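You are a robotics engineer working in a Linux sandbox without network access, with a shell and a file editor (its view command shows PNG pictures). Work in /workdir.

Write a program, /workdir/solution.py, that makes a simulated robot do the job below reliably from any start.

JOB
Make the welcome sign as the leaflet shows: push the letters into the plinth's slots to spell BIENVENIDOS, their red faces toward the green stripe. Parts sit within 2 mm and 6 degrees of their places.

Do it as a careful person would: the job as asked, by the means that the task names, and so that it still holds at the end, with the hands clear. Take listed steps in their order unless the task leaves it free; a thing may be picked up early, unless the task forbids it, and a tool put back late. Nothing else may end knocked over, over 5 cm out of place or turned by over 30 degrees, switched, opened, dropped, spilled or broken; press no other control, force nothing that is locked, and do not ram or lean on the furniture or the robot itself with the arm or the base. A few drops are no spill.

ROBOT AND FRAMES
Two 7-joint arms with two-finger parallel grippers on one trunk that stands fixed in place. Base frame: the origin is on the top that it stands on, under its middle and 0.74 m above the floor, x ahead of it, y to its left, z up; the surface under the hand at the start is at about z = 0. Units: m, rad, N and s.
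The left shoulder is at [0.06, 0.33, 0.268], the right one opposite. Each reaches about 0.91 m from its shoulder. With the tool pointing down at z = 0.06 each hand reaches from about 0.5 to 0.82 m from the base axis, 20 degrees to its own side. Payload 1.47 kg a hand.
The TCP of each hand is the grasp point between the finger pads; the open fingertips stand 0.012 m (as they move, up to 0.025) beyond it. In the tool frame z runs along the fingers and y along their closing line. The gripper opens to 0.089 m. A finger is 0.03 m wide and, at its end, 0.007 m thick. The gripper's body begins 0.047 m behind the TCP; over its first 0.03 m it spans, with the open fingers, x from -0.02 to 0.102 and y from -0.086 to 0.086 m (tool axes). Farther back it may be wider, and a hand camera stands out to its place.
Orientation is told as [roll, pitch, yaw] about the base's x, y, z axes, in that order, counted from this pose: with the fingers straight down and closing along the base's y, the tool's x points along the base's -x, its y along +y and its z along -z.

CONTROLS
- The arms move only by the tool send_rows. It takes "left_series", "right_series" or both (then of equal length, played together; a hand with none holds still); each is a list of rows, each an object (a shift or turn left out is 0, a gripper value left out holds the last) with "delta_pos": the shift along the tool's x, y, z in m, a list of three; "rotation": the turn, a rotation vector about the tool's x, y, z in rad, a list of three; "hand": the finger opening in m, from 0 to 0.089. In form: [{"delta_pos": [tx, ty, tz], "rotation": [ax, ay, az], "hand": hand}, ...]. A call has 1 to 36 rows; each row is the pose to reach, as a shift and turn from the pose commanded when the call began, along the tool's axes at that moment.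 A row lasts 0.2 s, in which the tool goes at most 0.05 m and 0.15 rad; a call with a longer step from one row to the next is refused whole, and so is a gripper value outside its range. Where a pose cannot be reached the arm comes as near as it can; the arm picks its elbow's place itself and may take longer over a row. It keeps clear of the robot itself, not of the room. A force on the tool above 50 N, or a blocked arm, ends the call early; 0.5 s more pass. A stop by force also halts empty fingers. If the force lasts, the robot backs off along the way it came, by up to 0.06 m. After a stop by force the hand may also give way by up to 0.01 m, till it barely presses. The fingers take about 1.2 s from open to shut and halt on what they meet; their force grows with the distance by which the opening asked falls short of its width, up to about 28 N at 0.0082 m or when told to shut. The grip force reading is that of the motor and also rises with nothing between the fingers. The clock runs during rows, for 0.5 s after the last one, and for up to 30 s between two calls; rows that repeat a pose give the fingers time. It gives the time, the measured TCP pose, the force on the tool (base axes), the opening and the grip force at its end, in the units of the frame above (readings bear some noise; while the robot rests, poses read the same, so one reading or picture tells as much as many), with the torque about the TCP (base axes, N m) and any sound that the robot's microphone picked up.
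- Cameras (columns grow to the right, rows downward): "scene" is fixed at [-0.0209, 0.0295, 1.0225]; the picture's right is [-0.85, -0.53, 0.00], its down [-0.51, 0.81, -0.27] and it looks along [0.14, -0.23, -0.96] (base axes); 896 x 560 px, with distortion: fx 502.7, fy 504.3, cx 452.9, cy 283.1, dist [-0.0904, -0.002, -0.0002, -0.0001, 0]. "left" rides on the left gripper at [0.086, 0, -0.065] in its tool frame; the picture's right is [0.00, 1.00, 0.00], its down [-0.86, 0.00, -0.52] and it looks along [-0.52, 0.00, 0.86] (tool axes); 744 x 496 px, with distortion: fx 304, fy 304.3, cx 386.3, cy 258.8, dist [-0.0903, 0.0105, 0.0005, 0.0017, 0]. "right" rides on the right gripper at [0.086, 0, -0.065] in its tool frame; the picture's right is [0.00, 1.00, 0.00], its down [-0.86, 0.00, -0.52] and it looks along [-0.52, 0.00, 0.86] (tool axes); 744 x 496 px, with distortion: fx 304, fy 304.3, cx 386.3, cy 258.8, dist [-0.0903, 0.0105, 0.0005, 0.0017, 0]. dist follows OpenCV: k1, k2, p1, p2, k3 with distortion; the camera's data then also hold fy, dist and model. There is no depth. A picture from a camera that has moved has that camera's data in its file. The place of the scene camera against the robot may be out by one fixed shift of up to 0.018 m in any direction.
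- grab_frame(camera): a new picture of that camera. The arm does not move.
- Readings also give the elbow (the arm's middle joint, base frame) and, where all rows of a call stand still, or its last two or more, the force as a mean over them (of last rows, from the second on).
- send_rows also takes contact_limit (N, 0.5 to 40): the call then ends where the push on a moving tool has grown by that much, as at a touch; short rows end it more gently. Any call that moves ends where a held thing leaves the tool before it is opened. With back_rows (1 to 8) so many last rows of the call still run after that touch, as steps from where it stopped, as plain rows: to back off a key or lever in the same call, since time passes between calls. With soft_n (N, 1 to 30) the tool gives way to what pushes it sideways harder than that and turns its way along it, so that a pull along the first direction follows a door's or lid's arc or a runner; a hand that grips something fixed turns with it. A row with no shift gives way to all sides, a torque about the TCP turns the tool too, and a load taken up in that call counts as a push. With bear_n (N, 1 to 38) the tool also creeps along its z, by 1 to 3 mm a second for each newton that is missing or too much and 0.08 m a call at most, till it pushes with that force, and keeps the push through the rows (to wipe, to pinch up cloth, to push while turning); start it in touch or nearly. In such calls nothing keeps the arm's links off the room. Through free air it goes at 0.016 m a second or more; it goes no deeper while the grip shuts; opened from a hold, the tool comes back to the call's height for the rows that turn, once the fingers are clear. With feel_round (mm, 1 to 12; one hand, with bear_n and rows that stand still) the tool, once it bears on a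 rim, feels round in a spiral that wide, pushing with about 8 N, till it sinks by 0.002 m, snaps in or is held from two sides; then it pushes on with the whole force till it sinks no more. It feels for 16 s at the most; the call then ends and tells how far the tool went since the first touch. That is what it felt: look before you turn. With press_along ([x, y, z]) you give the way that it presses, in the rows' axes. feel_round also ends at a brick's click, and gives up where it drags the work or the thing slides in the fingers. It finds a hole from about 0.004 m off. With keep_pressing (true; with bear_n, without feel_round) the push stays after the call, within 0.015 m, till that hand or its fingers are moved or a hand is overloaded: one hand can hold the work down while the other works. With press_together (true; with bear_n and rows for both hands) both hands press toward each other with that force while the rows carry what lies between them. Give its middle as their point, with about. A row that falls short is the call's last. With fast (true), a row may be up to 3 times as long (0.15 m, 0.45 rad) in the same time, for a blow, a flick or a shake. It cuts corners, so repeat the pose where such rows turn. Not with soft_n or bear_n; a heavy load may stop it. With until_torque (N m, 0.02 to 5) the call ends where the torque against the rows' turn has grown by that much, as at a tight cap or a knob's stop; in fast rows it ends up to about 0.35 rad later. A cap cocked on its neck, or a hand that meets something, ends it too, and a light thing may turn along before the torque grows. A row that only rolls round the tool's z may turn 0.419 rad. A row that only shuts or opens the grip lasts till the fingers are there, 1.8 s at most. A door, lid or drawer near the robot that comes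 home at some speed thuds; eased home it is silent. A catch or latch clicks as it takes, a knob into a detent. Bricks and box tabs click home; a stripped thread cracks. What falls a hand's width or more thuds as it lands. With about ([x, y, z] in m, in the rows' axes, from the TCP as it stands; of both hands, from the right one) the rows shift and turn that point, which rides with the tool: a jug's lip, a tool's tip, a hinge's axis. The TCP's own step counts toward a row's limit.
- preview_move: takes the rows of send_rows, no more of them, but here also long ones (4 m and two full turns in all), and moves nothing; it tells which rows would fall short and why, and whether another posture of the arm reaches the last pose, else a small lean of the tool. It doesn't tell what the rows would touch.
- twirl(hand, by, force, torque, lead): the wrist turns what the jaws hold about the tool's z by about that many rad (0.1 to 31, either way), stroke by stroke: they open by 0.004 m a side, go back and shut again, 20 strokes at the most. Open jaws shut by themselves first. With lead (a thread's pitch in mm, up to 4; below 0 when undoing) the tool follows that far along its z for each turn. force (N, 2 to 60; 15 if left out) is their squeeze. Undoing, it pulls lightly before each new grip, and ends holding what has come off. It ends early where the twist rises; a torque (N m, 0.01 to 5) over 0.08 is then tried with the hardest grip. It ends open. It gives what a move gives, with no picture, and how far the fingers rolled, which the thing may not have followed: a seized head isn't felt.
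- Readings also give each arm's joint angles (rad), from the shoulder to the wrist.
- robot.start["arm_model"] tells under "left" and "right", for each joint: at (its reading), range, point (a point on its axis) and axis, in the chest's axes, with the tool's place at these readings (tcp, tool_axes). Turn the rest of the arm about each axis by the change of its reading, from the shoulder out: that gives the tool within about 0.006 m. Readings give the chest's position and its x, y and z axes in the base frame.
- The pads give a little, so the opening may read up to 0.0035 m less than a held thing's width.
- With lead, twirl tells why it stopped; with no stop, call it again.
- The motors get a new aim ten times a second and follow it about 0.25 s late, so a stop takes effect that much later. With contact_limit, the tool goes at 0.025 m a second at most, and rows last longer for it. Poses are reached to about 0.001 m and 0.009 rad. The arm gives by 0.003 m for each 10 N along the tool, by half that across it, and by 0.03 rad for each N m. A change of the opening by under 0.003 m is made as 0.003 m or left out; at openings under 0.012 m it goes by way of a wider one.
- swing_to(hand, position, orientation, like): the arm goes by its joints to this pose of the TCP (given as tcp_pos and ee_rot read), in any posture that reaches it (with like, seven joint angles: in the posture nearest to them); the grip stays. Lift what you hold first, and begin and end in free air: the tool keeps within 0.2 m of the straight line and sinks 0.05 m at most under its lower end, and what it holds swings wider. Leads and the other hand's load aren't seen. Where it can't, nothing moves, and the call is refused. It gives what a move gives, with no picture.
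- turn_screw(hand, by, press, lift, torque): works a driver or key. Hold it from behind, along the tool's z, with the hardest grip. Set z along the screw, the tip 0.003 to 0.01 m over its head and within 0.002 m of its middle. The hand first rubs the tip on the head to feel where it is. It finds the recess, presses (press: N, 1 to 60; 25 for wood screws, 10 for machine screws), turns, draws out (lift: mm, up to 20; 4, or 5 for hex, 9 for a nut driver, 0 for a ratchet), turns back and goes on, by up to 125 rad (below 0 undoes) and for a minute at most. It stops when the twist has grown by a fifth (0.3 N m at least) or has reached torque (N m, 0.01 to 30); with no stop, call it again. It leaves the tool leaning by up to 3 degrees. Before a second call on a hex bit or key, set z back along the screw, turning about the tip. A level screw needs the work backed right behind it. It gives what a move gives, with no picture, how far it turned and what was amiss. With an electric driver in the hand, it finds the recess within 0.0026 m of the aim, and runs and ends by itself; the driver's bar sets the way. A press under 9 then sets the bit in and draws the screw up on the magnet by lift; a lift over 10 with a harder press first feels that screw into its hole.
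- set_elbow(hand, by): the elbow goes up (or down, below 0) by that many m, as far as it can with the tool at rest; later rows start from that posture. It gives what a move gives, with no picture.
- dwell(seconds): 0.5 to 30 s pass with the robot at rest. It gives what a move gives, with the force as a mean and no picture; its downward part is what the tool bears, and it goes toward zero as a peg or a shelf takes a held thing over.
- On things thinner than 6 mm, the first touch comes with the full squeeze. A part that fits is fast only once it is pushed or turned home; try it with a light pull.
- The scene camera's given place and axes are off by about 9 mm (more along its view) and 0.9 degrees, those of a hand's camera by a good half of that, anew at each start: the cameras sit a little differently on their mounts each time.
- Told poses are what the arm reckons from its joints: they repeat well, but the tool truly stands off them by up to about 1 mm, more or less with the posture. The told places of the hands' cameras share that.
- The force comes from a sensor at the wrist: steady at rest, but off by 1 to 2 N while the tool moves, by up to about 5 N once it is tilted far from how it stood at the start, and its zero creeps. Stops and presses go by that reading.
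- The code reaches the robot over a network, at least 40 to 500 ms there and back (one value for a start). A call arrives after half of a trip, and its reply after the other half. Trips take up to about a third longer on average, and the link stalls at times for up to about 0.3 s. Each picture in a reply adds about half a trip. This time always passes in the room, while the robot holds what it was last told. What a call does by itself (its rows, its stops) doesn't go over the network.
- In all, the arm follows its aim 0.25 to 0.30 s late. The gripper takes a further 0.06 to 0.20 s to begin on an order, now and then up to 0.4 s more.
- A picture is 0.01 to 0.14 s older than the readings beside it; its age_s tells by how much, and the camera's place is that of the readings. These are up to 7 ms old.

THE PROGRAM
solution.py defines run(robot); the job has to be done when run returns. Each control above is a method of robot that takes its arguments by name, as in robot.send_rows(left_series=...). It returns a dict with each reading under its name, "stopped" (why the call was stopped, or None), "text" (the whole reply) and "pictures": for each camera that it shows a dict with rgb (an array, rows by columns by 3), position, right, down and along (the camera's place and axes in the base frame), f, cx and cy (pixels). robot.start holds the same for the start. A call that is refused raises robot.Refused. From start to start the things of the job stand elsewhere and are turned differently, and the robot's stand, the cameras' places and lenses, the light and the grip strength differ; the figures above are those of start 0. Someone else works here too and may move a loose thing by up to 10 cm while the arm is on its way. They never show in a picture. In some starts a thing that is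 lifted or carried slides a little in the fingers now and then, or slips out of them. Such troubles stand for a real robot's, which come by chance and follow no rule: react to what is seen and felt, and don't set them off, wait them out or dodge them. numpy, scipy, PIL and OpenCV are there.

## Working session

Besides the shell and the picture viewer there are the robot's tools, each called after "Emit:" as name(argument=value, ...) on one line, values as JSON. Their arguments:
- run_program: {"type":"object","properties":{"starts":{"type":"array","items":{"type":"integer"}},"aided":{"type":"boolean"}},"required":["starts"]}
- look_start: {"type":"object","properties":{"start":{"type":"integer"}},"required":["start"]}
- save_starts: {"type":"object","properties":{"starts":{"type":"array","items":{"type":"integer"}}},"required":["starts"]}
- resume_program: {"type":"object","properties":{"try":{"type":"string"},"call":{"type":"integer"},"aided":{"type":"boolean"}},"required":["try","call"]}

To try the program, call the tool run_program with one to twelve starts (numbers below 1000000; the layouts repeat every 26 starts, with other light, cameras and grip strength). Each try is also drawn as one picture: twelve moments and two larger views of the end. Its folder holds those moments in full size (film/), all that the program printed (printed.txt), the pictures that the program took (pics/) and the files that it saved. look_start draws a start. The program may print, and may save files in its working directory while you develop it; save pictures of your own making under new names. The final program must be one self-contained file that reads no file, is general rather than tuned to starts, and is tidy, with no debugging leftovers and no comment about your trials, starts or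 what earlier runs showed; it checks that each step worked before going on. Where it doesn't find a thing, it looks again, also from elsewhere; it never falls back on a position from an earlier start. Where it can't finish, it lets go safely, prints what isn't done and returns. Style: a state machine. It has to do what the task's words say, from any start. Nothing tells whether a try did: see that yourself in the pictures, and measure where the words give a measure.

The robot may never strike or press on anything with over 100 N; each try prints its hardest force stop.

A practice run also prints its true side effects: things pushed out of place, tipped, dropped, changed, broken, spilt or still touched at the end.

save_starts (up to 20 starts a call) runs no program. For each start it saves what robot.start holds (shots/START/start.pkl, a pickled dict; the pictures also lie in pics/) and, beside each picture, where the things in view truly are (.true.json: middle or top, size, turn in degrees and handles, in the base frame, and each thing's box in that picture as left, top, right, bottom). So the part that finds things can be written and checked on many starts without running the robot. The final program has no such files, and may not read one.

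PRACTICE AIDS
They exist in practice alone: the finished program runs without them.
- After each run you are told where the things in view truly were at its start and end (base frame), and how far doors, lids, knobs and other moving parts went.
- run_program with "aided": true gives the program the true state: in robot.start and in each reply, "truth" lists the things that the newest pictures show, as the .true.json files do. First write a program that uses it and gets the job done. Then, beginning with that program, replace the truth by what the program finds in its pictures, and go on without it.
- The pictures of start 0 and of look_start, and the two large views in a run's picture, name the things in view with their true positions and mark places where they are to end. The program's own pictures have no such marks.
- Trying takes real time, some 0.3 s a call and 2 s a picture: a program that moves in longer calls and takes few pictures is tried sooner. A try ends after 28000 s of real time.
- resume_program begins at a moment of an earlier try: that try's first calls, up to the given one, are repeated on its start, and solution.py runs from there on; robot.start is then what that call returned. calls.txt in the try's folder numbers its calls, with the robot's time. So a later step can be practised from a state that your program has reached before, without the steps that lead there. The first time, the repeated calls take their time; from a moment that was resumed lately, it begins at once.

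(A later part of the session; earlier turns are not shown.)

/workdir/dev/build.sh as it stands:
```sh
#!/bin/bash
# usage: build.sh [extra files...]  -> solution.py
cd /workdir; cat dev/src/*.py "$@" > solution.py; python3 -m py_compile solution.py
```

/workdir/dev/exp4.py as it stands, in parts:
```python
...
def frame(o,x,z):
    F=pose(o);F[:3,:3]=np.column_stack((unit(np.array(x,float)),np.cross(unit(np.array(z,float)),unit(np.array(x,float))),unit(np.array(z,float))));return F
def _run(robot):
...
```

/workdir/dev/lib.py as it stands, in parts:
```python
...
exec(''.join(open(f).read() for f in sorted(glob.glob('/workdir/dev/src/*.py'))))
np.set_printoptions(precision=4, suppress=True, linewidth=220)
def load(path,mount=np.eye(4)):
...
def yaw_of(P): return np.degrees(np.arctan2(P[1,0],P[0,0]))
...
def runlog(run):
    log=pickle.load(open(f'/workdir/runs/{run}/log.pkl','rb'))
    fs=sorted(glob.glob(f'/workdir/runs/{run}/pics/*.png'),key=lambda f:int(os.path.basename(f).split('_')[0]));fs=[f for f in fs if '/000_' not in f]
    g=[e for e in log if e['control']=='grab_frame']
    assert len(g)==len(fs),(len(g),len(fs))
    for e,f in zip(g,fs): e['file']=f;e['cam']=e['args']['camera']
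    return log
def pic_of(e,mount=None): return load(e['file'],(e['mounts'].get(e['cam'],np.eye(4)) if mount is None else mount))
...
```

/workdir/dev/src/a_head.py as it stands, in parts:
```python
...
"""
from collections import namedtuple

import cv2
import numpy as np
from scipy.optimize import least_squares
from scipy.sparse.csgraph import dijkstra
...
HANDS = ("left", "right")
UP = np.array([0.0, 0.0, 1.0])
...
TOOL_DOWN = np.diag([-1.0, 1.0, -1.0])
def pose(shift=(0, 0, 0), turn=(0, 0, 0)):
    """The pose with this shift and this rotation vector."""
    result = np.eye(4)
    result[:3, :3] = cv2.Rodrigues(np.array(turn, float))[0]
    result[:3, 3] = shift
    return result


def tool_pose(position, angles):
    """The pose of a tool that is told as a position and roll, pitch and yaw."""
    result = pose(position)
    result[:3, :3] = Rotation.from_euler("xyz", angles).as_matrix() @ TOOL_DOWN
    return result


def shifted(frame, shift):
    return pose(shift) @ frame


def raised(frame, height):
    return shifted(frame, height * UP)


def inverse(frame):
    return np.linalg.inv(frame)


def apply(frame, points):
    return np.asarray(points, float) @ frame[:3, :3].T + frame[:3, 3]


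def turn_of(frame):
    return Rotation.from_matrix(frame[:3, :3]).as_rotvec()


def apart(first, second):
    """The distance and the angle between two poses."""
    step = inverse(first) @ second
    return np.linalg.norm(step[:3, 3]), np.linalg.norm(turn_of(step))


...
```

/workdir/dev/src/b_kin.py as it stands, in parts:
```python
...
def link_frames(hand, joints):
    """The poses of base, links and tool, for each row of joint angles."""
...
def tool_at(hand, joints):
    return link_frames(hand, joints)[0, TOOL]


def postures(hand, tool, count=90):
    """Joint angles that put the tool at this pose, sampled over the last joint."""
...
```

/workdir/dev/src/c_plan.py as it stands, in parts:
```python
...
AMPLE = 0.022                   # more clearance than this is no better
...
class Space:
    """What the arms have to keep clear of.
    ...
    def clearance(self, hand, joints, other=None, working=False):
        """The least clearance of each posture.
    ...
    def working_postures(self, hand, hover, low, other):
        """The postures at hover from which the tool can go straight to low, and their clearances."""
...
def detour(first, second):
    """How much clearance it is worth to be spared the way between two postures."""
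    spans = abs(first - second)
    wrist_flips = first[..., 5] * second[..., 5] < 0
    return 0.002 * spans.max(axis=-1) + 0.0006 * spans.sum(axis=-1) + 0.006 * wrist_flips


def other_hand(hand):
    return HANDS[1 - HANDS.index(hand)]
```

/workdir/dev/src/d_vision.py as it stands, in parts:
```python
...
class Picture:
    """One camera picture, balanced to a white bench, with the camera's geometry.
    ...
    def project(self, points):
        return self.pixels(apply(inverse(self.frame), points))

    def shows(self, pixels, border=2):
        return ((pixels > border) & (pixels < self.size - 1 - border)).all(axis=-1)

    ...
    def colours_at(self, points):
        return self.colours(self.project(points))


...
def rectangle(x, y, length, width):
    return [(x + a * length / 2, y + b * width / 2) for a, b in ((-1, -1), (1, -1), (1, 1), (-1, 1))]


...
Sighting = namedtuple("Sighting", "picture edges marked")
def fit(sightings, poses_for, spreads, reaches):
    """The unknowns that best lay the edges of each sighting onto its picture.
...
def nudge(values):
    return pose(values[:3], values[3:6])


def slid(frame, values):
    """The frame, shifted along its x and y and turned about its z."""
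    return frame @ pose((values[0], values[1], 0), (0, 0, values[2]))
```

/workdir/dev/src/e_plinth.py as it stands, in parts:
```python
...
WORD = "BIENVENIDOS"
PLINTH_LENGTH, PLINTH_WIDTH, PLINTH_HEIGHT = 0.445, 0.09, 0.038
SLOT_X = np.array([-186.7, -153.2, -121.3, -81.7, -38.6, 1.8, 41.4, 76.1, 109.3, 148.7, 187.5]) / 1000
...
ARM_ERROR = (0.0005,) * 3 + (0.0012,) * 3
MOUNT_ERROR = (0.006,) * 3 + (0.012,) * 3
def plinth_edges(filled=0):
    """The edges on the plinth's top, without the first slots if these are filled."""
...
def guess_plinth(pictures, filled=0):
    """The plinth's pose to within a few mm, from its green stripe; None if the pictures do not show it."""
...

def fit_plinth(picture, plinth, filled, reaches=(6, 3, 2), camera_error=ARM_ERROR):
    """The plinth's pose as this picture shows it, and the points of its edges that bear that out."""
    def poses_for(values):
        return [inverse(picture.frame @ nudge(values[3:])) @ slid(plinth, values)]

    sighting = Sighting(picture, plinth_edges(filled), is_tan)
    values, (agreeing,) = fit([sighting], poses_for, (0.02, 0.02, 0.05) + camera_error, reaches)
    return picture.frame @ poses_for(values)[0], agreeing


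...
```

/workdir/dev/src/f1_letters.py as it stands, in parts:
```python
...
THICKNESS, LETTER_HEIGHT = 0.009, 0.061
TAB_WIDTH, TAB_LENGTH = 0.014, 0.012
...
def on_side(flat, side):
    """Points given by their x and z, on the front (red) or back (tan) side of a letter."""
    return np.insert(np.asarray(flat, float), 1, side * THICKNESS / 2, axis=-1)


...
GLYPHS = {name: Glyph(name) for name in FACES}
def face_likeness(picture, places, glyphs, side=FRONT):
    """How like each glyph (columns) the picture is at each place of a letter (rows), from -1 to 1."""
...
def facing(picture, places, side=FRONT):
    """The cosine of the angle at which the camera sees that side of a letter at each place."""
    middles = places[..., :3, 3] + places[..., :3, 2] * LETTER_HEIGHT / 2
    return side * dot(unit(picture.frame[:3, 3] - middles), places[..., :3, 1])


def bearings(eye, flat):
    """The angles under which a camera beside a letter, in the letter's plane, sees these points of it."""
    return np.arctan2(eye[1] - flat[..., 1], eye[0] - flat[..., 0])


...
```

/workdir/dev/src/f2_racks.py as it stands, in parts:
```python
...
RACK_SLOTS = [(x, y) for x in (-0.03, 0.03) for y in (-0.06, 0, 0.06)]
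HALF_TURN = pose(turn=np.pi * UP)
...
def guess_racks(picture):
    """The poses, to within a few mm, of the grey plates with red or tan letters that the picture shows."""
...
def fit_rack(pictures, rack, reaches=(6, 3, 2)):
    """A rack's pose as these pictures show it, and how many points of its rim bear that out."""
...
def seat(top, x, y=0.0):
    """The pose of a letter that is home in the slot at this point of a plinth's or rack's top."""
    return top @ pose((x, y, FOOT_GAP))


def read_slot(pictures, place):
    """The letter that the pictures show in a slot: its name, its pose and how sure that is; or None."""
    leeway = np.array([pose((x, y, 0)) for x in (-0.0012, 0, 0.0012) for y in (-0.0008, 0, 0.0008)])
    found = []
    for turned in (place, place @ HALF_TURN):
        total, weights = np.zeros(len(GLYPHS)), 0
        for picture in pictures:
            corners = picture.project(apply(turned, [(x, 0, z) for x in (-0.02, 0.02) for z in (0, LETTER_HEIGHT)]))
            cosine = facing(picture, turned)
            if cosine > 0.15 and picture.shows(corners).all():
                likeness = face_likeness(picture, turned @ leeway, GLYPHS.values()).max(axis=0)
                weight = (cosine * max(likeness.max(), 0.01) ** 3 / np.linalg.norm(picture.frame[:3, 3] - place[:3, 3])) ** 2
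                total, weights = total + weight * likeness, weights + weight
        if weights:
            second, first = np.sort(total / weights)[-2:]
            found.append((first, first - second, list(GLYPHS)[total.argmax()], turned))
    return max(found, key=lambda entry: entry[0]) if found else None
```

```bash
cd /workdir; python3 - <<'E'
import re
def sub(path, old, new):
    s=open(path).read(); assert s.count(old)==1,(path,old,s.count(old)); open(path,'w').write(s.replace(old,new))
s=open('dev/src/f1_letters.py').read(); s=s[:s.index('def bearings(')]; open('dev/src/f1_letters.py','w').write(s)
sub('dev/src/a_head.py','from collections import namedtuple\n','from collections import namedtuple\nfrom enum import Enum, auto\n')
sub('dev/src/a_head.py','import least_squares','import least_squares, linear_sum_assignment')
s=open('dev/src/f2_racks.py').read(); s=s[:s.index('def read_slot(')]+'''Reading = namedtuple("Reading", "place likeness")


def read_slot(pictures, place):
    """The pose of the letter that the pictures show in a slot, and how like each glyph it is."""
    leeway = np.array([pose((x, y, 0)) for x in (-0.0012, 0, 0.0012) for y in (-0.0008, 0, 0.0008)])
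    box = [(x, 0, z) for x in (-0.02, 0.02) for z in (0, LETTER_HEIGHT)]
    readings = []
    for turned in (place, place @ HALF_TURN):
        total, weights = np.zeros(len(GLYPHS)), 1e-9
        for picture in pictures:
            cosine = facing(picture, turned)
            if cosine > 0.15 and picture.shows(picture.project(apply(turned, box))).all():
                likeness = face_likeness(picture, turned @ leeway, GLYPHS.values()).max(axis=0)
                weight = (cosine * max(likeness.max(), 0) ** 3 / apart(picture.frame, place)[0]) ** 2
                total, weights = total + weight * likeness, weights + weight
        readings.append(Reading(turned, total / weights))
    return max(readings, key=lambda reading: reading.likeness.max())


Letter = namedtuple("Letter", "glyph place")


def spell(readings, wanted):
    """The letters that the readings give for the wanted ones, each reading used once."""
    kinds = [list(GLYPHS).index(name) for name in wanted]
    likeness = np.reshape([reading.likeness for reading in readings], (-1, len(GLYPHS)))
    fitting = likeness[:, kinds] * (likeness[:, kinds] > likeness.max(axis=1, keepdims=True) - 0.015)
    return [Letter(GLYPHS[wanted[column]], readings[row].place)
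            for row, column in zip(*linear_sum_assignment(-fitting)) if fitting[row, column] > 0.7]


'''
open('dev/src/f2_racks.py','w').write(s)
s=open('dev/src/e_plinth.py').read(); s=s[:s.index('def fit_plinth(')]+'''def level(frame, height):
    """The frame, set level at this height."""
    return pose((*frame[:2, 3], height), np.arctan2(frame[1, 0], frame[0, 0]) * UP)


def fit_plinth(picture, plinth, filled):
    """The plinth's pose as this picture shows it near the given one; None unless its edges bear that out."""
    def poses_for(values):
        return [inverse(picture.frame @ nudge(values[3:])) @ slid(plinth, values)]

    sighting = Sighting(picture, plinth_edges(filled), is_tan)
    values, (agreeing,) = fit([sighting], poses_for, (0.02, 0.02, 0.05) + ARM_ERROR, (6, 3, 2))
    crosswise = (abs(abs(agreeing[:, 0]) - PLINTH_LENGTH / 2) < 1e-4) | (abs(agreeing[:, 1]) < 0.004)
    NOTE("fit_plinth", len(agreeing), crosswise.sum(), values[:3])
    return slid(plinth, values) if len(agreeing) > 50 and crosswise.sum() > 8 else None


def calibrate(pictures, plinth, filled):
    """A hand camera's mount and the plinth's pose, from pictures of the plinth taken from several sides.

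    Returns None unless every picture bears the result out.
    """
    def attempt(guess):
        def poses_for(values):
            placed = raised(slid(guess, values), values[3])
            return [inverse(picture.told @ nudge(values[4:]) @ nudge(values[10 + 6 * k:])) @ placed
                    for k, picture in enumerate(pictures)]

        values, agreeing = fit(sightings, poses_for, spreads, (14, 10, 6, 3, 2))
        return min(map(len, agreeing)), nudge(values[4:]), slid(guess, values)

    sightings = [Sighting(picture, plinth_edges(filled), is_tan) for picture in pictures]
    spreads = (0.02, 0.02, 0.05, 0.001) + MOUNT_ERROR + ARM_ERROR * len(pictures)
    guesses = [plinth] + [guess_plinth([picture], filled) for picture in pictures]
    attempts = [attempt(guess) for guess in guesses if guess is not None]
    NOTE("calibrate", [a[0] for a in attempts])
    support, mount, plinth = max(attempts, key=lambda result: result[0])
    return (mount, plinth) if support > 120 else None


'''
open('dev/src/e_plinth.py','w').write(s)
E
cat > dev/src/f3_hold.py <<'E'
# ---------------------------------------------------------------------------------------------
# A letter in the fingers.  Its hold is its pose in the tool's frame.  It is gripped from above by its
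# faces, with the hand's camera ahead of it in reading direction.
# ---------------------------------------------------------------------------------------------

FINGER_WIDTH = 0.03
GRIP_HEIGHT = 0.051             # of the TCP over the letter's foot
SLIDE_SPREADS = np.array([0.002, 0.005, 0.1])


def usual_hold(glyph):
    """A narrow letter is gripped off its middle, so that the fingers miss the letter before it."""
    ahead = max(FINGER_WIDTH / 2 + 0.0005 - glyph.half_width, 0)
    return inverse(pose((ahead, 0, GRIP_HEIGHT), (np.pi, 0, 0)))


def slipped(hold, slide):
    """The hold after a slide between the pads: along the tool's x, along its z and about its y."""
    return pose((slide[0], 0, slide[1]), (0, slide[2], 0)) @ hold


def slide_between(before, after):
    step = after @ inverse(before)
    return np.array([step[0, 3], step[2, 3], turn_of(step)[1]])


def rim_bearings(eye, hold, glyph):
    """The angles under which the hand's camera, at eye in the tool's frame, sees a held letter's corners."""
    x, _, z = (apply(hold, on_side(glyph.rim, 0)) - eye).T
    return np.arctan2(z, -x), np.hypot(x, z)


def outline_spread(picture, tool, hold, glyph):
    """How far, in rad, a held letter's dark outline reaches beyond what is expected, at its top and at its foot.

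    A dark background can only make that more; where no end of the outline shows, it is infinite.
    """
    eye = apply(inverse(tool), picture.frame[:3, 3])
    corners, distances = rim_bearings(eye, hold, glyph)
    beyond = np.arange(-0.15, 0.1, 0.0008)
    spread = np.full(2, np.inf)
    for end, (sense, corner) in enumerate(((-1, corners.argmin()), (1, corners.argmax()))):
        scan = corners[corner] + sense * beyond
        arc = eye[::2] + distances[corner] * np.column_stack((-np.cos(scan), np.sin(scan)))
        light = np.mean([picture.colours_at(apply(tool, on_side(arc, side)))[:, :2] for side in (-0.3, 0, 0.3)],
                        axis=(0, 2))
        lit = np.flatnonzero(np.minimum(light[:-12], light[12:]) > 0.24)
        if len(lit) and 12 <= lit[0] < len(light) - 16:
            edge = slice(lit[0] - 12, lit[0] + 16)
            rising = np.maximum.accumulate(light[edge])
            spread[end] = np.interp((rising[0] + rising[-1]) / 2, rising, beyond[edge])
    return spread


def estimate_hold(hold, glyph, eye, spread, touch=None):
    """The hold that explains the outline's spread and, if given, the tool's pose as the tab touched the plinth."""
    def outline(slide):
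        corners = rim_bearings(eye, slipped(hold, slide), glyph)[0]
        return np.array([-corners.min(), corners.max()])

    def errors(slide):
        seen = (outline(slide) - outline(np.zeros(3)) - spread)[np.isfinite(spread)] / 0.003
        if touch is None:
            return np.concatenate((seen, slide / SLIDE_SPREADS))
        lowest = apply(touch @ slipped(hold, slide), on_side(glyph.rim, 0))[:, 2].min()
        return np.concatenate((seen, slide / SLIDE_SPREADS, [(lowest - PLINTH_HEIGHT) / 0.0004]))

    return slipped(hold, least_squares(errors, np.zeros(3), x_scale=SLIDE_SPREADS).x)


E
cat > dev/src/g_arm.py <<'E'
# ---------------------------------------------------------------------------------------------
# Moving the arms
# ---------------------------------------------------------------------------------------------

ROW_SHIFT, ROW_TURN, MOST_ROWS = 0.03, 0.12, 36
PARKED = np.array([-2.3, -0.1, 0, 2.0, 0, 1.25, 0.8])       # swung back, out of the other arm's way
CAMERA_ON_TOOL = np.array([0.086, 0, -0.065])
CLEAR_SIGHT = np.radians(15)    # the hand's camera sees past the fingers at this angle to them


class Setback(Exception):
    """A step did not work."""


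def view(target, heading, slant=CLEAR_SIGHT, distance=0.25):
    """The tool's pose from which its camera sees the target, looking along heading at slant from straight down."""
    tool = tool_pose((0, 0, 0), (0, CLEAR_SIGHT - slant, heading))
    sight = np.array([np.sin(slant) * np.cos(heading), np.sin(slant) * np.sin(heading), -np.cos(slant)])
    return shifted(tool, target - distance * sight - apply(tool, CAMERA_ON_TOOL))


class Cell:
    """The robot with its newest readings, its two arms and the space they share."""

    def __init__(self, robot):
        self.robot = robot
        self.readings = dict(robot.start)
        self.space = Space()
        self.arms = {hand: Arm(self, hand) for hand in HANDS}

    def call(self, control, **arguments):
        try:
            reply = getattr(self.robot, control)(**arguments)
        except self.robot.Refused as refusal:
            raise Setback(f"{control} was refused: {refusal}") from None
        self.readings.update(reply)
        return reply


class Arm:
    def __init__(self, cell, hand):
        self.cell = cell
        self.hand = hand
        self.mount = np.eye(4)
        self.aim = self.tool

    def reading(self, name):
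        return np.array(self.cell.readings[f"{self.hand}_{name}"], float)

    @property
    def tool(self):
        return tool_pose(self.reading("tcp_pos"), self.reading("ee_rot"))

    @property
    def joints(self):
        return self.reading("joint angles")

    @property
    def gap(self):
        return float(self.reading("finger_gap"))

    @property
    def other(self):
        return self.cell.arms[other_hand(self.hand)]

    def look(self):
        return Picture(self.cell.call("grab_frame", camera=self.hand)["pictures"][self.hand], self.mount)

    def send(self, rows, **options):
        return self.cell.call("send_rows", **{f"{self.hand}_series": rows}, **options)

    def reach(self, target, step=ROW_SHIFT, **options):
        """Moves the tool straight toward a pose.  Returns whether it got there."""
        move = inverse(self.aim) @ target
        shift, turn = move[:3, 3], turn_of(move)
        count = int(np.clip(np.ceil(max(np.linalg.norm(shift) / step, np.linalg.norm(turn) / ROW_TURN)), 1, MOST_ROWS))
        reply = self.send([{"delta_pos": (shift * k / count).tolist(), "rotation": (turn * k / count).tolist()}
                           for k in range(1, count + 1)], **options)
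        distance, angle = apart(self.tool, target)
        arrived = not reply["stopped"] and distance < 0.004 and angle < 0.04
        self.aim = target if arrived else self.tool
        return arrived

    def go(self, target, step=ROW_SHIFT, **options):
        """Moves the tool straight to a pose."""
        if not self.reach(target, step, **options):
            raise Setback(f"the {self.hand} hand was stopped short")

    def trim(self, target):
        """Goes on to a pose nearby and makes up for what the last move missed its aim by."""
        self.aim = self.tool
        self.go(target)

    def bear(self, force, **options):
        self.send([{}] * 6, bear_n=force, **options)
        self.aim = self.tool

    def grip(self, opening):
        self.send([{"hand": opening}])

    def swing(self, joints, splits=2):
        """Swings to a posture; in halves, and at last by rows, where the controller finds no way."""
        target = tool_at(self.hand, joints)
        angles = Rotation.from_matrix(target[:3, :3] @ TOOL_DOWN).as_euler("xyz")
        try:
            reply = self.cell.call("swing_to", hand=self.hand, position=target[:3, 3].tolist(),
                                   orientation=angles.tolist(), like=joints.tolist())
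        except Setback:
            if splits:
                self.swing((self.joints + joints) / 2, splits - 1)
                self.swing(joints, splits - 1)
            else:
                self.go(target)
            return
        if reply["stopped"] or apart(self.tool, target)[0] > 0.005:
            self.aim = self.tool
            raise Setback(f"the {self.hand} arm was stopped on its way")
        self.aim = target

    def travel(self, joints):
        """Swings to a posture by a clear way."""
        if abs(joints - self.joints).max() < 0.01:
            return
        route = self.cell.space.route(self.hand, self.joints, joints, self.other.joints)
        if route is None:
            raise Setback(f"the {self.hand} arm has no clear way")
        for via in route:
            self.swing(via)

    def park(self):
        if abs(self.joints - PARKED).max() > 0.3:
            self.travel(PARKED)

    def best_of(self, candidates, clearances):
        """The best of some postures: far from everything and near to the present one.  None if none is clear."""
        merit = np.minimum(clearances, AMPLE) - detour(candidates, self.joints)
        return candidates[np.argmax(merit - (clearances <= 0))] if (clearances > 0).any() else None

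    def posture_for(self, tool, other):
        candidates = postures(self.hand, tool)
        candidates = candidates[abs(candidates[:, 2]) < 1.7]
        return self.best_of(candidates, self.cell.space.clearance(self.hand, candidates, other) - 0.004)

    def look_from(self, views):
        """A picture from the first of these poses that the arm can take; None if it can take none."""
        for tool in views:
            joints = self.posture_for(tool, self.other.joints)
            if joints is not None:
                self.travel(joints)
                return self.look()
        return None


E
cat > dev/src/h_job.py <<'E'
# ---------------------------------------------------------------------------------------------
# The job
# ---------------------------------------------------------------------------------------------

OPENING = 0.03
HOVER_HEIGHT = 0.19             # of the TCP: a held letter passes over the standing ones
ASIDE = pose((0, 0.022, 0))     # a plain part of the plinth's top, behind a slot
MOST_SETBACKS = 30

# Where the hands look for the plinth and the racks: the hand and the middle of its view along the bench.
LOOKOUTS = (("left", 0.15), ("right", -0.5), ("right", -0.2), ("left", -0.1), ("left", 0.3), ("right", -0.65))


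class State(Enum):
    WITHDRAW = auto()
    FIND_PLINTH = auto()
    CALIBRATE = auto()
    TAKE_STOCK = auto()
    CHOOSE = auto()
    PICK = auto()
    CARRY = auto()
    ALIGN = auto()
    INSERT = auto()
    RELEASE = auto()
    CHECK_SIGN = auto()
    GIVE_UP = auto()
    FINISH = auto()
    DONE = auto()


def hovering(tool):
    return raised(tool, HOVER_HEIGHT - tool[2, 3])


def lookout_views(y):
    return [view((x, y, 0), 0, np.radians(25), distance) for x in (0.17, 0.22, 0.27) for distance in (0.33, 0.29)]


class SignMaker:
    """The state machine.  Each state is a method of the same name that returns the next state."""

    def __init__(self, robot):
        self.cell = Cell(robot)
        self.space = self.cell.space
        self.arm = self.cell.arms["left"]       # the arm at work
        self.plinth = None
        self.calibrated = set()
        self.racks = []
        self.stock = []                         # the letters that stand in the racks
        self.filled = 0                         # how many letters are home
        self.letter = None                      # the letter that is being fetched or held
        self.hold = None                        # its pose in the tool's frame while it is held
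        self.posture = None                     # the posture in which it is to be picked
        self.setbacks = 0

    def run(self):
        state = State.WITHDRAW
        while state is not State.DONE:
            try:
                NOTE("==", state.name)
                state = getattr(self, state.name.lower())()
            except Setback as setback:
                print(f"{state.name}: {setback}")
                state = self.after_setback(state)

    def after_setback(self, state):
        self.setbacks += 1
        if state in (State.GIVE_UP, State.FINISH):
            return State.DONE
        return State.GIVE_UP

    # ----- Helpers -----

    def engage(self, hand):
        """Gives the bench to one arm."""
        self.arm = self.cell.arms[hand]
        self.arm.other.park()
        return self.arm

    def slot(self):
        """The pose of the next letter when it is home."""
        return seat(self.plinth, SLOT_X[self.filled])

    def holds_letter(self):
        return abs(self.arm.gap - THICKNESS) < 0.003

    # ----- Survey -----

    def withdraw(self):
        """Half shuts the hands, and brings one that is over the leaflet up and back toward its shoulder."""
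        for arm in self.cell.arms.values():
            arm.grip(OPENING)
            too_far = arm.tool[0, 3] - 0.3
            if too_far > 0:
                arm.go(raised(arm.aim, max(0.36 - arm.aim[2, 3], 0)))
                homeward = (link_frames(arm.hand, arm.joints)[0, 0, :3, 3] - arm.aim[:3, 3]) * (1, 1, 0)
                arm.go(shifted(arm.aim, homeward * too_far / -homeward[0] - 0.03 * UP))
        return State.FIND_PLINTH

    def find_plinth(self):
        for hand, y in LOOKOUTS:
            picture = self.engage(hand).look_from(lookout_views(y))
            found = picture and guess_plinth([picture], self.filled)
            if found is not None:
                self.plinth = found
                corners = apply(found, [(*corner, 0) for corner in rectangle(0, 0, PLINTH_LENGTH, PLINTH_WIDTH)])
                self.space.easel_foot = corners[:, 0].max()
                return State.CALIBRATE
        raise Setback("the plinth is not to be seen")

    def calibrate(self):
        """Finds how each hand's camera truly sits, by looking at the plinth from several sides."""
        for hand in ("right", "left"):
            if hand in self.calibrated:
                continue
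            arm, pictures = self.engage(hand), []
            spots = sorted(apply(self.plinth, [(x, 0, 0) for x in (-0.1, -0.05, 0, 0.05, 0.1)]),
                           key=lambda spot: abs(spot[1] - self.plinth[1, 3] - (0.1 if hand == "left" else 0.05)))
            for heading in np.radians((0, 90, 180, -90)):
                picture = len(pictures) < 3 and arm.look_from(view(spot, heading) for spot in spots)
                if picture:
                    pictures.append(picture)
            result = len(pictures) > 1 and calibrate(pictures, self.plinth, self.filled)
            if not result:
                raise Setback(f"the {hand} camera's pictures of the plinth do not agree")
            arm.mount, self.plinth = result
            NOTE("mount", arm.mount[:3, 3], turn_of(arm.mount), self.plinth[:2, 3])
            self.calibrated.add(hand)
        return State.TAKE_STOCK

    def take_stock(self):
        """Finds the racks and reads their letters: from the robot's side, and if some are missing from the far side."""
        wanted = WORD[self.filled:]
        for far_side in (False, True):
            self.racks, readings = [], []
            for hand, y in LOOKOUTS:
                picture = self.engage(hand).look_from(lookout_views(y))
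                for rack in guess_racks(picture) if picture else ():
                    if all(apart(rack, known)[0] > 0.05 for known in self.racks):
                        readings += self.read_rack(rack, picture, far_side)
                self.stock = spell(readings, wanted)
                if len(self.stock) == len(wanted):
                    return State.CHOOSE
        raise Setback("letters are missing")

    def read_rack(self, rack, first_picture, far_side):
        if rack[0, 1] < 0:
            rack = rack @ HALF_TURN
        heading = np.arctan2(rack[1, 1], rack[0, 1])
        middle = rack[:3, 3] + LETTER_HEIGHT / 2 * UP
        pictures = [first_picture]
        for turn, slant, back in ((0, 35, 0), (0, 45, 0.03)) + ((np.pi, 35, 0),) * far_side:
            pictures.append(self.arm.look_from(
                view(middle - back * rack[:3, 1], heading + turn + aside, np.radians(slant - less), distance)
                for less in (0, 7, 14) for aside in (0, -0.3, 0.3) for distance in (0.23, 0.26)))
        pictures = [picture for picture in pictures if picture]
        rack, support = fit_rack(pictures, rack)
        if support < 40:
            return []
        self.racks.append(rack)
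        readings = [read_slot(pictures, seat(rack, x, y)) for x, y in RACK_SLOTS]
        NOTE("rack", rack[:2, 3], support, *["%s %.2f %.2f" % (list(GLYPHS)[r.likeness.argmax()], r.likeness.max(), np.diff(np.sort(r.likeness))[-1]) for r in readings])
        return readings

    # ----- One letter -----

    def choose(self):
        """Settles on the next letter, the arm and the posture that suit both its rack and its slot."""
        if self.filled == len(WORD):
            return State.CHECK_SIGN
        options = []
        for letter in self.stock:
            if letter.glyph.name != WORD[self.filled]:
                continue
            grasp = inverse(usual_hold(letter.glyph))
            for arm in self.cell.arms.values():
                (picks, pick_room), (puts, put_room) = (
                    self.space.working_postures(arm.hand, hovering(place @ grasp), place @ grasp, PARKED)
                    for place in (letter.place, self.slot()))
                if len(picks) and len(puts):
                    onward = (np.minimum(put_room, AMPLE) - detour(picks[:, None], puts)).max(axis=1)
                    merit = np.minimum(pick_room, AMPLE) + onward - detour(picks, arm.joints) / 2
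                    options.append((merit.max(), letter, arm.hand, picks[merit.argmax()]))
        if not options:
            raise Setback(f"no arm can bring a {WORD[self.filled]} to its slot")
        _, self.letter, hand, self.posture = max(options, key=lambda option: option[0])
        NOTE("choose", self.letter.glyph.name, hand, [(o[2], round(o[0], 3)) for o in options])
        self.engage(hand)
        return State.PICK

    def pick(self):
        arm, (glyph, place) = self.arm, self.letter
        arm.travel(self.posture)
        rack = min(self.racks, key=lambda known: apart(known, place)[0])
        seen, support = fit_rack([arm.look()], rack)
        NOTE("rack", support, (inverse(rack) @ seen)[:2, 3] * 1000)
        if support > 25:
            place = seen @ inverse(rack) @ place
        hold = usual_hold(glyph)
        grasp = place @ inverse(hold)
        arm.go(raised(grasp, 0.04))
        arm.trim(raised(grasp, 0.035))
        arm.go(grasp, 0.01, contact_limit=8)
        arm.grip(0.0)
        if not self.holds_letter():
            raise Setback(f"the {glyph.name} is not in the fingers")
        self.stock = [letter for letter in self.stock if letter is not self.letter]
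        self.hold = slipped(hold, slide_between(hold, inverse(arm.tool) @ place))
        arm.go(raised(grasp, 0.02), 0.005)
        arm.go(hovering(grasp))
        return State.CARRY

    def carry(self):
        arm = self.arm
        home = self.slot() @ inverse(self.hold)
        joints = arm.best_of(*self.space.working_postures(arm.hand, hovering(home), home, arm.other.joints))
        if joints is None:
            raise Setback(f"the {arm.hand} arm does not reach the slot")
        arm.travel(joints)
        return State.ALIGN

    def align(self):
        """Looks, high and low beside the slot, where the plinth is and whether the letter has slid."""
        arm, glyph = self.arm, self.letter.glyph
        spreads = []
        for height in (0.09, 0.03):
            arm.go(raised(self.slot() @ ASIDE @ inverse(self.hold), height))
            picture = arm.look()
            seen = fit_plinth(picture, self.plinth, self.filled)
            if seen is None:
                self.plinth = guess_plinth([picture], self.filled)
                if self.plinth is None:
                    raise Setback("the plinth is not where it was")
                arm.go(hovering(arm.aim))
                return State.CARRY
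            self.plinth = seen
            spreads.append(outline_spread(picture, arm.tool, self.hold, glyph))
        spread, eye = np.min(spreads, axis=0), apply(inverse(arm.tool), picture.frame[:3, 3])
        NOTE("spread", np.round(np.array(spreads) * 125, 1).tolist())
        if abs(spread).max() > 0.009:
            guess = estimate_hold(self.hold, glyph, eye, spread)
            beside = self.slot() @ ASIDE @ inverse(guess)
            arm.go(raised(beside, TAB_LENGTH + 0.006))
            if arm.reach(raised(beside, TAB_LENGTH - 0.008), 0.001, contact_limit=3):
                raise Setback("the tab did not touch the plinth")
            self.hold = estimate_hold(self.hold, glyph, eye, spread, arm.tool)
            NOTE("hold", slide_between(usual_hold(glyph), guess) * (1000, 1000, 57), slide_between(usual_hold(glyph), self.hold) * (1000, 1000, 57))
            arm.go(raised(self.slot() @ ASIDE @ inverse(self.hold), TAB_LENGTH + 0.008))
            arm.look()
        return State.INSERT

    def insert(self):
        """Lowers the tab into the slot, feeling for it if need be, and pushes the letter home."""
        arm = self.arm
        home = self.slot() @ inverse(self.hold)

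        def shortfall():
            return (arm.tool @ self.hold)[2, 3] - self.slot()[2, 3]

        arm.go(raised(home, TAB_LENGTH + 0.008))
        arm.trim(raised(home, TAB_LENGTH + 0.004))
        arm.reach(raised(home, -0.002), 0.002, contact_limit=5)
        NOTE("short", shortfall())
        if shortfall() > TAB_LENGTH - 0.003:
            arm.bear(10, feel_round=5)
        arm.bear(10, soft_n=2)
        NOTE("short", shortfall())
        if shortfall() > 0.0015:
            raise Setback(f"the {self.letter.glyph.name} does not go home")
        return State.RELEASE

    def release(self):
        arm = self.arm
        arm.grip(OPENING)
        self.hold = None
        self.filled += 1
        arm.go(hovering(arm.aim))
        return State.CHOOSE

    # ----- The end -----

    def check_sign(self):
        for x in (-0.12, 0, 0.12):
            self.engage("right").look_from(view(apply(self.plinth, (x, 0, 0.03)), np.arctan2(self.plinth[1, 1], self.plinth[0, 1]), np.radians(slant), 0.23) for slant in (45, 38, 30, 22, 15))
        return State.FINISH

    def give_up(self):
        print("Not done:", WORD[self.filled:])
        arm = self.arm
        arm.reach(hovering(arm.aim))
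        if arm.gap < 0.004:
            arm.grip(OPENING)
            x, y = arm.tool[:2, 3]
            self.engage("right").look_from(view((x, y, 0), 0, distance=0.3) for x in (0.25, 0.2, 0.3))
            arm.look_from(view((x, y, 0), np.pi, distance=0.3) for x in (0.25, 0.2, 0.3))
        return State.FINISH

    def finish(self):
        return State.DONE


def run(robot):
    SignMaker(robot).run()
E
cat > dev/devlog.py <<'E'


import pickle as _pk, time as _tm, traceback as _tb
np.set_printoptions(precision=4, suppress=True, linewidth=220)
_LOG=[];TRUTH={};_OUT=[]
def NOTE(*a): _OUT.append(' '.join(map(str,a)))
_print=print
def print(*a): NOTE('>>>',*a);_print(*a)
_call=Cell.call
def _logged(self, control, **a):
    try: r=_call(self, control, **a)
    except Setback as e:
        NOTE('   !!',e);_LOG.append(dict(control=control,args=a,refused=str(e)));raise
    if 'truth' in r: TRUTH['now']=r['truth']
    e=dict(control=control,args=a,reply={k:v for k,v in r.items() if k!='pictures'},tools={h:self.arms[h].tool for h in HANDS},joints={h:self.arms[h].joints for h in HANDS},gaps={h:self.arms[h].gap for h in HANDS},mounts={h:self.arms[h].mount for h in HANDS},n=len(_LOG)+1,job=_snap())
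    _LOG.append(e)
    if control=='grab_frame':
        T=self.arms[a['camera']].tool if a['camera']!='scene' else np.eye(4)
        near=[t for t in r.get('truth',[]) if 'letter' in t['name'] and np.linalg.norm(np.array(t['centre'])-apply(T,(0,0,0.032)))<0.03]
        NOTE(f"   #{len(_LOG)} pic {a['camera']}", *[(t['name'][11:],'in tool',(apply(inverse(T),t['centre'])*1000).round(1),t['tilt']) for t in near])
    elif control=='preview_move':
        NOTE(f"   #{len(_LOG)} preview {r['text'][:200]}")
    else:
        h=a.get('hand') or ('left' if 'left_series' in a else 'right')
        extra=[l[:120] for l in r['text'].split('\n') if not l.startswith(('left_','right_','clock','chest','head','pictures','truth','stopped')) and 'joints allow' not in l]
        mm=lambda v:' '.join('%.1f'%(x*1000) for x in v)
        NOTE(f"   #{len(_LOG)} {r['clock']} {control[:5]} {h[0]} [{mm(r[h+'_tcp_pos'])}] [{' '.join('%.1f'%x for x in np.degrees(r[h+'_ee_rot']))}] F{r[h+'_force']} g{r[h+'_finger_gap']*1000:.1f}", f"q{np.round(r[h+'_joint angles'],1).tolist()}".replace(' ','') if control=='swing_to' else '', ' '.join(f'{k[:4]}={v}' for k,v in a.items() if k in('contact_limit','bear_n','feel_round','soft_n')), (r['stopped'] or '').split(': ',1)[-1].split(';')[0][:70], *extra)
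    return r
Cell.call=_logged
_JOB=[]
def _snap():
    if not _JOB: return {}
    j=_JOB[0];return dict(plinth=j.plinth,filled=j.filled,hold=j.hold,letter=j.letter and j.letter.glyph.name,racks=list(j.racks),stock=[(l.glyph.name,l.place) for l in j.stock],easel=j.space.easel_foot)
def run(robot):
    try:
        _JOB.append(SignMaker(robot))
        if '_run' in globals(): _run(_JOB[0])
        else: _JOB[0].run()
    except Exception: print(_tb.format_exc())
    _pk.dump(_LOG,open('log.pkl','wb'));open('notes.txt','w').write('\n'.join(_OUT)+'\n')
    _print('filled',_JOB[0].filled,'calls',len(_LOG),'clock',_JOB[0].cell.readings['clock'])
def down(x,y,z,yaw,pitch=0,roll=0): return tool_pose((x,y,z),np.radians([roll,pitch,yaw]))
E
sed -i 's/^np.set_printoptions/def NOTE(*a): print("   note",*a)\nnp.set_printoptions/' dev/lib.py
cat > /tmp/t23.py <<'E'
exec(open('/workdir/dev/lib.py').read())
# calibration robustness with synthetic mount errors
rng=np.random.default_rng(1)
for run in ['013_start0','010_start9','011_start20']:
    log=runlog(run);g=[e for e in log if e['control']=='grab_frame']
    es=[e for e in g if e['cam']=='right'];es=es[:3] if run[:3]=='013' else es[1:4]
    M=log[-1]['mounts']['right']
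    for k in range(5):
        E=nudge(rng.normal(0,1,6)*[.005,.005,.008,.01,.01,.01])
        ps=[pic_of(e,np.eye(4)) for e in es]
        for p in ps: p.told=p.told@M@inverse(E)
        t=time.time();P=guess_plinth(ps[:1])@pose((rng.normal(0,.01),rng.normal(0,.01),0));r=calibrate(ps,P,0)
        print(run,E[:3,3],r and ((inverse(E)@r[0])[:3,3]*1000,r[1][:2,3]),round(time.time()-t,1))
E
python3 /tmp/t23.py
```

```text
   note calibrate [304, 304, 304, 95]
013_start0 [0.0017 0.0041 0.0026] (array([ 0.3093,  0.1087, -0.2031]), array([ 0.2452, -0.1805])) 0.5
   note calibrate [304, 304, 304, 304]
013_start0 [0.0018 0.0015 0.0002] (array([ 0.0783, -0.0737, -0.2251]), array([ 0.2454, -0.1805])) 0.5
   note calibrate [49, 304, 304, 304]
013_start0 [ 0.0002 -0.0015 -0.0063] (array([ 0.4375,  0.0596, -0.0627]), array([ 0.245 , -0.1805])) 0.4
   note calibrate [304, 48, 103, 304]
013_start0 [-0.0136 -0.0094 -0.0014] (array([ 0.5936,  0.2798, -0.2428]), array([ 0.2448, -0.1805])) 0.4
   note calibrate [58, 58, 303, 49]
013_start0 [-0.0019  0.0102  0.0052] (array([ 1.0657, -0.174 , -0.205 ]), array([ 0.2441, -0.1805])) 0.4
   note calibrate [296, 296, 296, 296]
010_start9 [-0.0061 -0.0034 -0.0006] (array([ 0.041 ,  0.2437, -0.2825]), array([ 0.2262, -0.1561])) 0.4
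   note calibrate [34, 296, 296, 108]
010_start9 [0.003  0.0045 0.0026] (array([ 0.4396,  0.0704, -0.284 ]), array([ 0.2256, -0.156 ])) 0.4
   note calibrate [296, 296, 296, 296]
010_start9 [ 0.0046 -0.0001 -0.01  ] (array([-0.2303, -0.0077, -0.0551]), array([ 0.2265, -0.1561])) 0.4
   note calibrate [296, 296, 296, 296]
010_start9 [ 0.001  -0.0023  0.0019] (array([-0.746 ,  0.0041, -0.3871]), array([ 0.2271, -0.1562])) 0.5
   note calibrate [296, 296, 296, 296]
010_start9 [-0.0041  0.0038  0.002 ] (array([ 0.7469, -0.1347, -0.3185]), array([ 0.2252, -0.1559])) 0.5
   note calibrate [292, 292, 230, 292]
011_start20 [ 0.0039  0.001  -0.013 ] (array([-0.3277,  0.063 ,  0.3792]), array([ 0.2328, -0.1866])) 0.5
   note calibrate [40, 292, 292, 292]
011_start20 [0.0022 0.0023 0.007 ] (array([-0.1114,  0.0577, -0.1129]), array([ 0.2325, -0.1866])) 0.4
   note calibrate [58, 292, 292, 292]
011_start20 [-0.0007  0.0002 -0.0114] (array([-0.7793, -0.0142,  0.3141]), array([ 0.2335, -0.1867])) 0.4
   note calibrate [292, 43, 108, 292]
011_start20 [ 0.0061  0.0019 -0.007 ] (array([0.2599, 0.0825, 0.2327]), array([ 0.232 , -0.1865])) 0.4
   note calibrate [292, 292, 292, 292]
011_start20 [-0.001   0.0043  0.0003] (array([-0.592 ,  0.0257,  0.0849]), array([ 0.2332, -0.1867])) 0.5
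```

```bash
cd /workdir; cat > /tmp/t24.py <<'E'
exec(open('/workdir/dev/lib.py').read())
rng=np.random.default_rng(1)
for run in ['010_start9']:
    log=runlog(run);g=[e for e in log if e['control']=='grab_frame']
    es=[e for e in g if e['cam']=='right'];es=es[1:4]
    for e in es: print(e['n'],e['tools']['right'][:3,3],yaw_of(e['tools']['right']))
    M=log[-1]['mounts']['right']
    for k in range(4):
        E=nudge(rng.normal(0,1,6)*[.005,.005,.008,.01,.01,.01])
        pictures=ps=[pic_of(e,np.eye(4)) for e in es]
        for p in ps: p.told=p.told@M@inverse(E)
        guess=guess_plinth(ps[:1])
        def poses_for(values):
            placed = raised(slid(guess, values), values[3])
            return [inverse(picture.told @ nudge(values[4:]) @ nudge(values[10 + 6 * k:])) @ placed
                    for k, picture in enumerate(pictures)]
        sightings = [Sighting(picture, plinth_edges(0), is_tan) for picture in pictures]
        spreads = (0.02, 0.02, 0.05, 0.001) + MOUNT_ERROR + ARM_ERROR * len(pictures)
        values, agreeing = fit(sightings, poses_for, spreads, (14, 10, 6, 3, 2))
        D=inverse(E)@nudge(values[4:])
        print(turn_of(E),D[:3,3]*1000,turn_of(D)*1000,slid(guess,values)[:2,3],yaw_of(slid(guess,values)),values[3]);print((values[10:].reshape(-1,6)*1000).round(2))
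E
python3 /tmp/t24.py
```

```text
15 [ 0.2659 -0.052   0.2201] 180.0
17 [ 0.2361 -0.0527  0.1998] -89.70185148738227
19 [ 0.2162 -0.0521  0.2203] 0.0233392301046467
[-0.013   0.0091  0.0045] [-1.9198 -3.9205 -2.7873] [  2.1393  21.2174 -28.9753] [ 0.2249 -0.1586] -87.31375225876832 -5.0986753043634885e-05
[[-2.07  0.13 -0.13 -0.35 -3.   -0.73]
 [ 2.12  1.87  0.85 -3.25  2.71  1.17]
 [-0.05 -2.   -0.72  3.49  0.59 -0.69]]
[0.0029 0.0003 0.0055] [-0.2235 -0.0527 -0.3484] [-0.9301  1.4531 -1.6025] [ 0.2265 -0.1561] -89.23082065329423 2.032776041785405e-05
[[ 0.03  0.05 -0.22 -0.11 -0.01  0.7 ]
 [-0.12  0.04  0.03 -0.22  0.03 -0.3 ]
 [ 0.07 -0.07  0.2   0.35 -0.01 -0.37]]
[ 0.006   0.0004 -0.0029] [ 0.2257 -0.0518 -0.2264] [-0.8043 -1.8414  3.8486] [ 0.2259 -0.156 ] -89.59640183178487 -8.194038243023382e-05
[[-0.    0.06 -0.23 -0.13 -0.07  0.67]
 [-0.07  0.04  0.03 -0.24  0.1  -0.26]
 [ 0.04 -0.11  0.17  0.42 -0.05 -0.4 ]]
[-0.0028  0.0129  0.0101] [-0.0115  0.1033 -0.299 ] [-0.3634  0.0158  0.4612] [ 0.2263 -0.1561] -89.37476391850691 1.16890527993046e-05
[[ 0.01  0.04 -0.2  -0.12  0.03  0.74]
 [-0.1   0.03  0.03 -0.27  0.08 -0.31]
 [ 0.06 -0.08  0.17  0.36  0.02 -0.32]]
```

```bash
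cd /workdir; python3 - <<'E'
def sub(path, old, new):
    s=open(path).read(); assert s.count(old)==1,(path,old,s.count(old)); open(path,'w').write(s.replace(old,new))
sub('dev/src/h_job.py','''            spots = sorted(apply(self.plinth, [(x, 0, 0) for x in (-0.1, -0.05, 0, 0.05, 0.1)]),
                           key=lambda spot: abs(spot[1] - self.plinth[1, 3] - (0.1 if hand == "left" else 0.05)))
            for heading in np.radians((0, 90, 180, -90)):
                picture = len(pictures) < 3 and arm.look_from(view(spot, heading) for spot in spots)
                if picture:
                    pictures.append(picture)
''','''            spots = apply(self.plinth, [(x, 0, 0) for x in np.linspace(-0.1, 0.1, 5)])
            for heading in np.radians((0, 90, 180, -90)):
                spots = spots[::-1]
                picture = len(pictures) < 3 and arm.look_from(view(spot, heading) for spot in spots)
                if picture:
                    pictures.append(picture)
''')
E
dev/build.sh dev/devlog.py
```

```text
(no output)
```

Emit:
run_program(starts=[0], aided=true)

```text
start 0: the program ran to its end; ended at 136 s after 75 calls; force stops 0; side effects: none; picture: runs/014_start0/film.png
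truly, at the start (base frame, m): sign plinth middle [0.244, -0.181, 0.019], turned -106.0 degrees; red letter b middle [0.175, -0.52, 0.043], turned -90.0 degrees; red letter i middle [0.175, 0.21, 0.043], turned -90.0 degrees; red letter e middle [0.235, 0.15, 0.043], turned -90.0 degrees; red letter n middle [0.115, -0.46, 0.043], turned -90.0 degrees; red letter v middle [0.115, 0.21, 0.043], turned -90.0 degrees; red letter e middle [0.235, -0.52, 0.043], turned -90.0 degrees; red letter n middle [0.175, 0.15, 0.043], turned -90.0 degrees; red letter i middle [0.175, -0.46, 0.043], turned -90.0 degrees; red letter d middle [0.115, -0.52, 0.043], turned -90.0 degrees; red letter o middle [0.235, 0.21, 0.043], turned -90.0 degrees; red letter s middle [0.115, 0.15, 0.043], turned -90.0 degrees; leaflet middle [0.504, -0.119, 0.133], turned -97.0 degrees
truly, at the end (base frame, m): sign plinth middle [0.244, -0.181, 0.019], turned -106.0 degrees; red letter b middle [0.295, -0.001, 0.063], turned -105.0 degrees; red letter i middle [0.175, 0.21, 0.043], turned -90.0 degrees; red letter e middle [0.235, 0.15, 0.043], turned -90.0 degrees; red letter v middle [0.115, 0.21, 0.043], turned -90.0 degrees; red letter n middle [0.175, 0.15, 0.043], turned -90.0 degrees; red letter i middle [0.175, -0.46, 0.043], turned -90.0 degrees; red letter o middle [0.235, 0.21, 0.043], turned -90.0 degrees; red letter s middle [0.115, 0.15, 0.043], turned -90.0 degrees; leaflet middle [0.504, -0.119, 0.133], turned -97.0 degrees; handle bar middle [0.075, 0.62, 0.018], turned -90.0 degrees
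RELEASE: the right hand was stopped short
Not done: IENVENIDOS
filled 1 calls 75 clock 135.6
```

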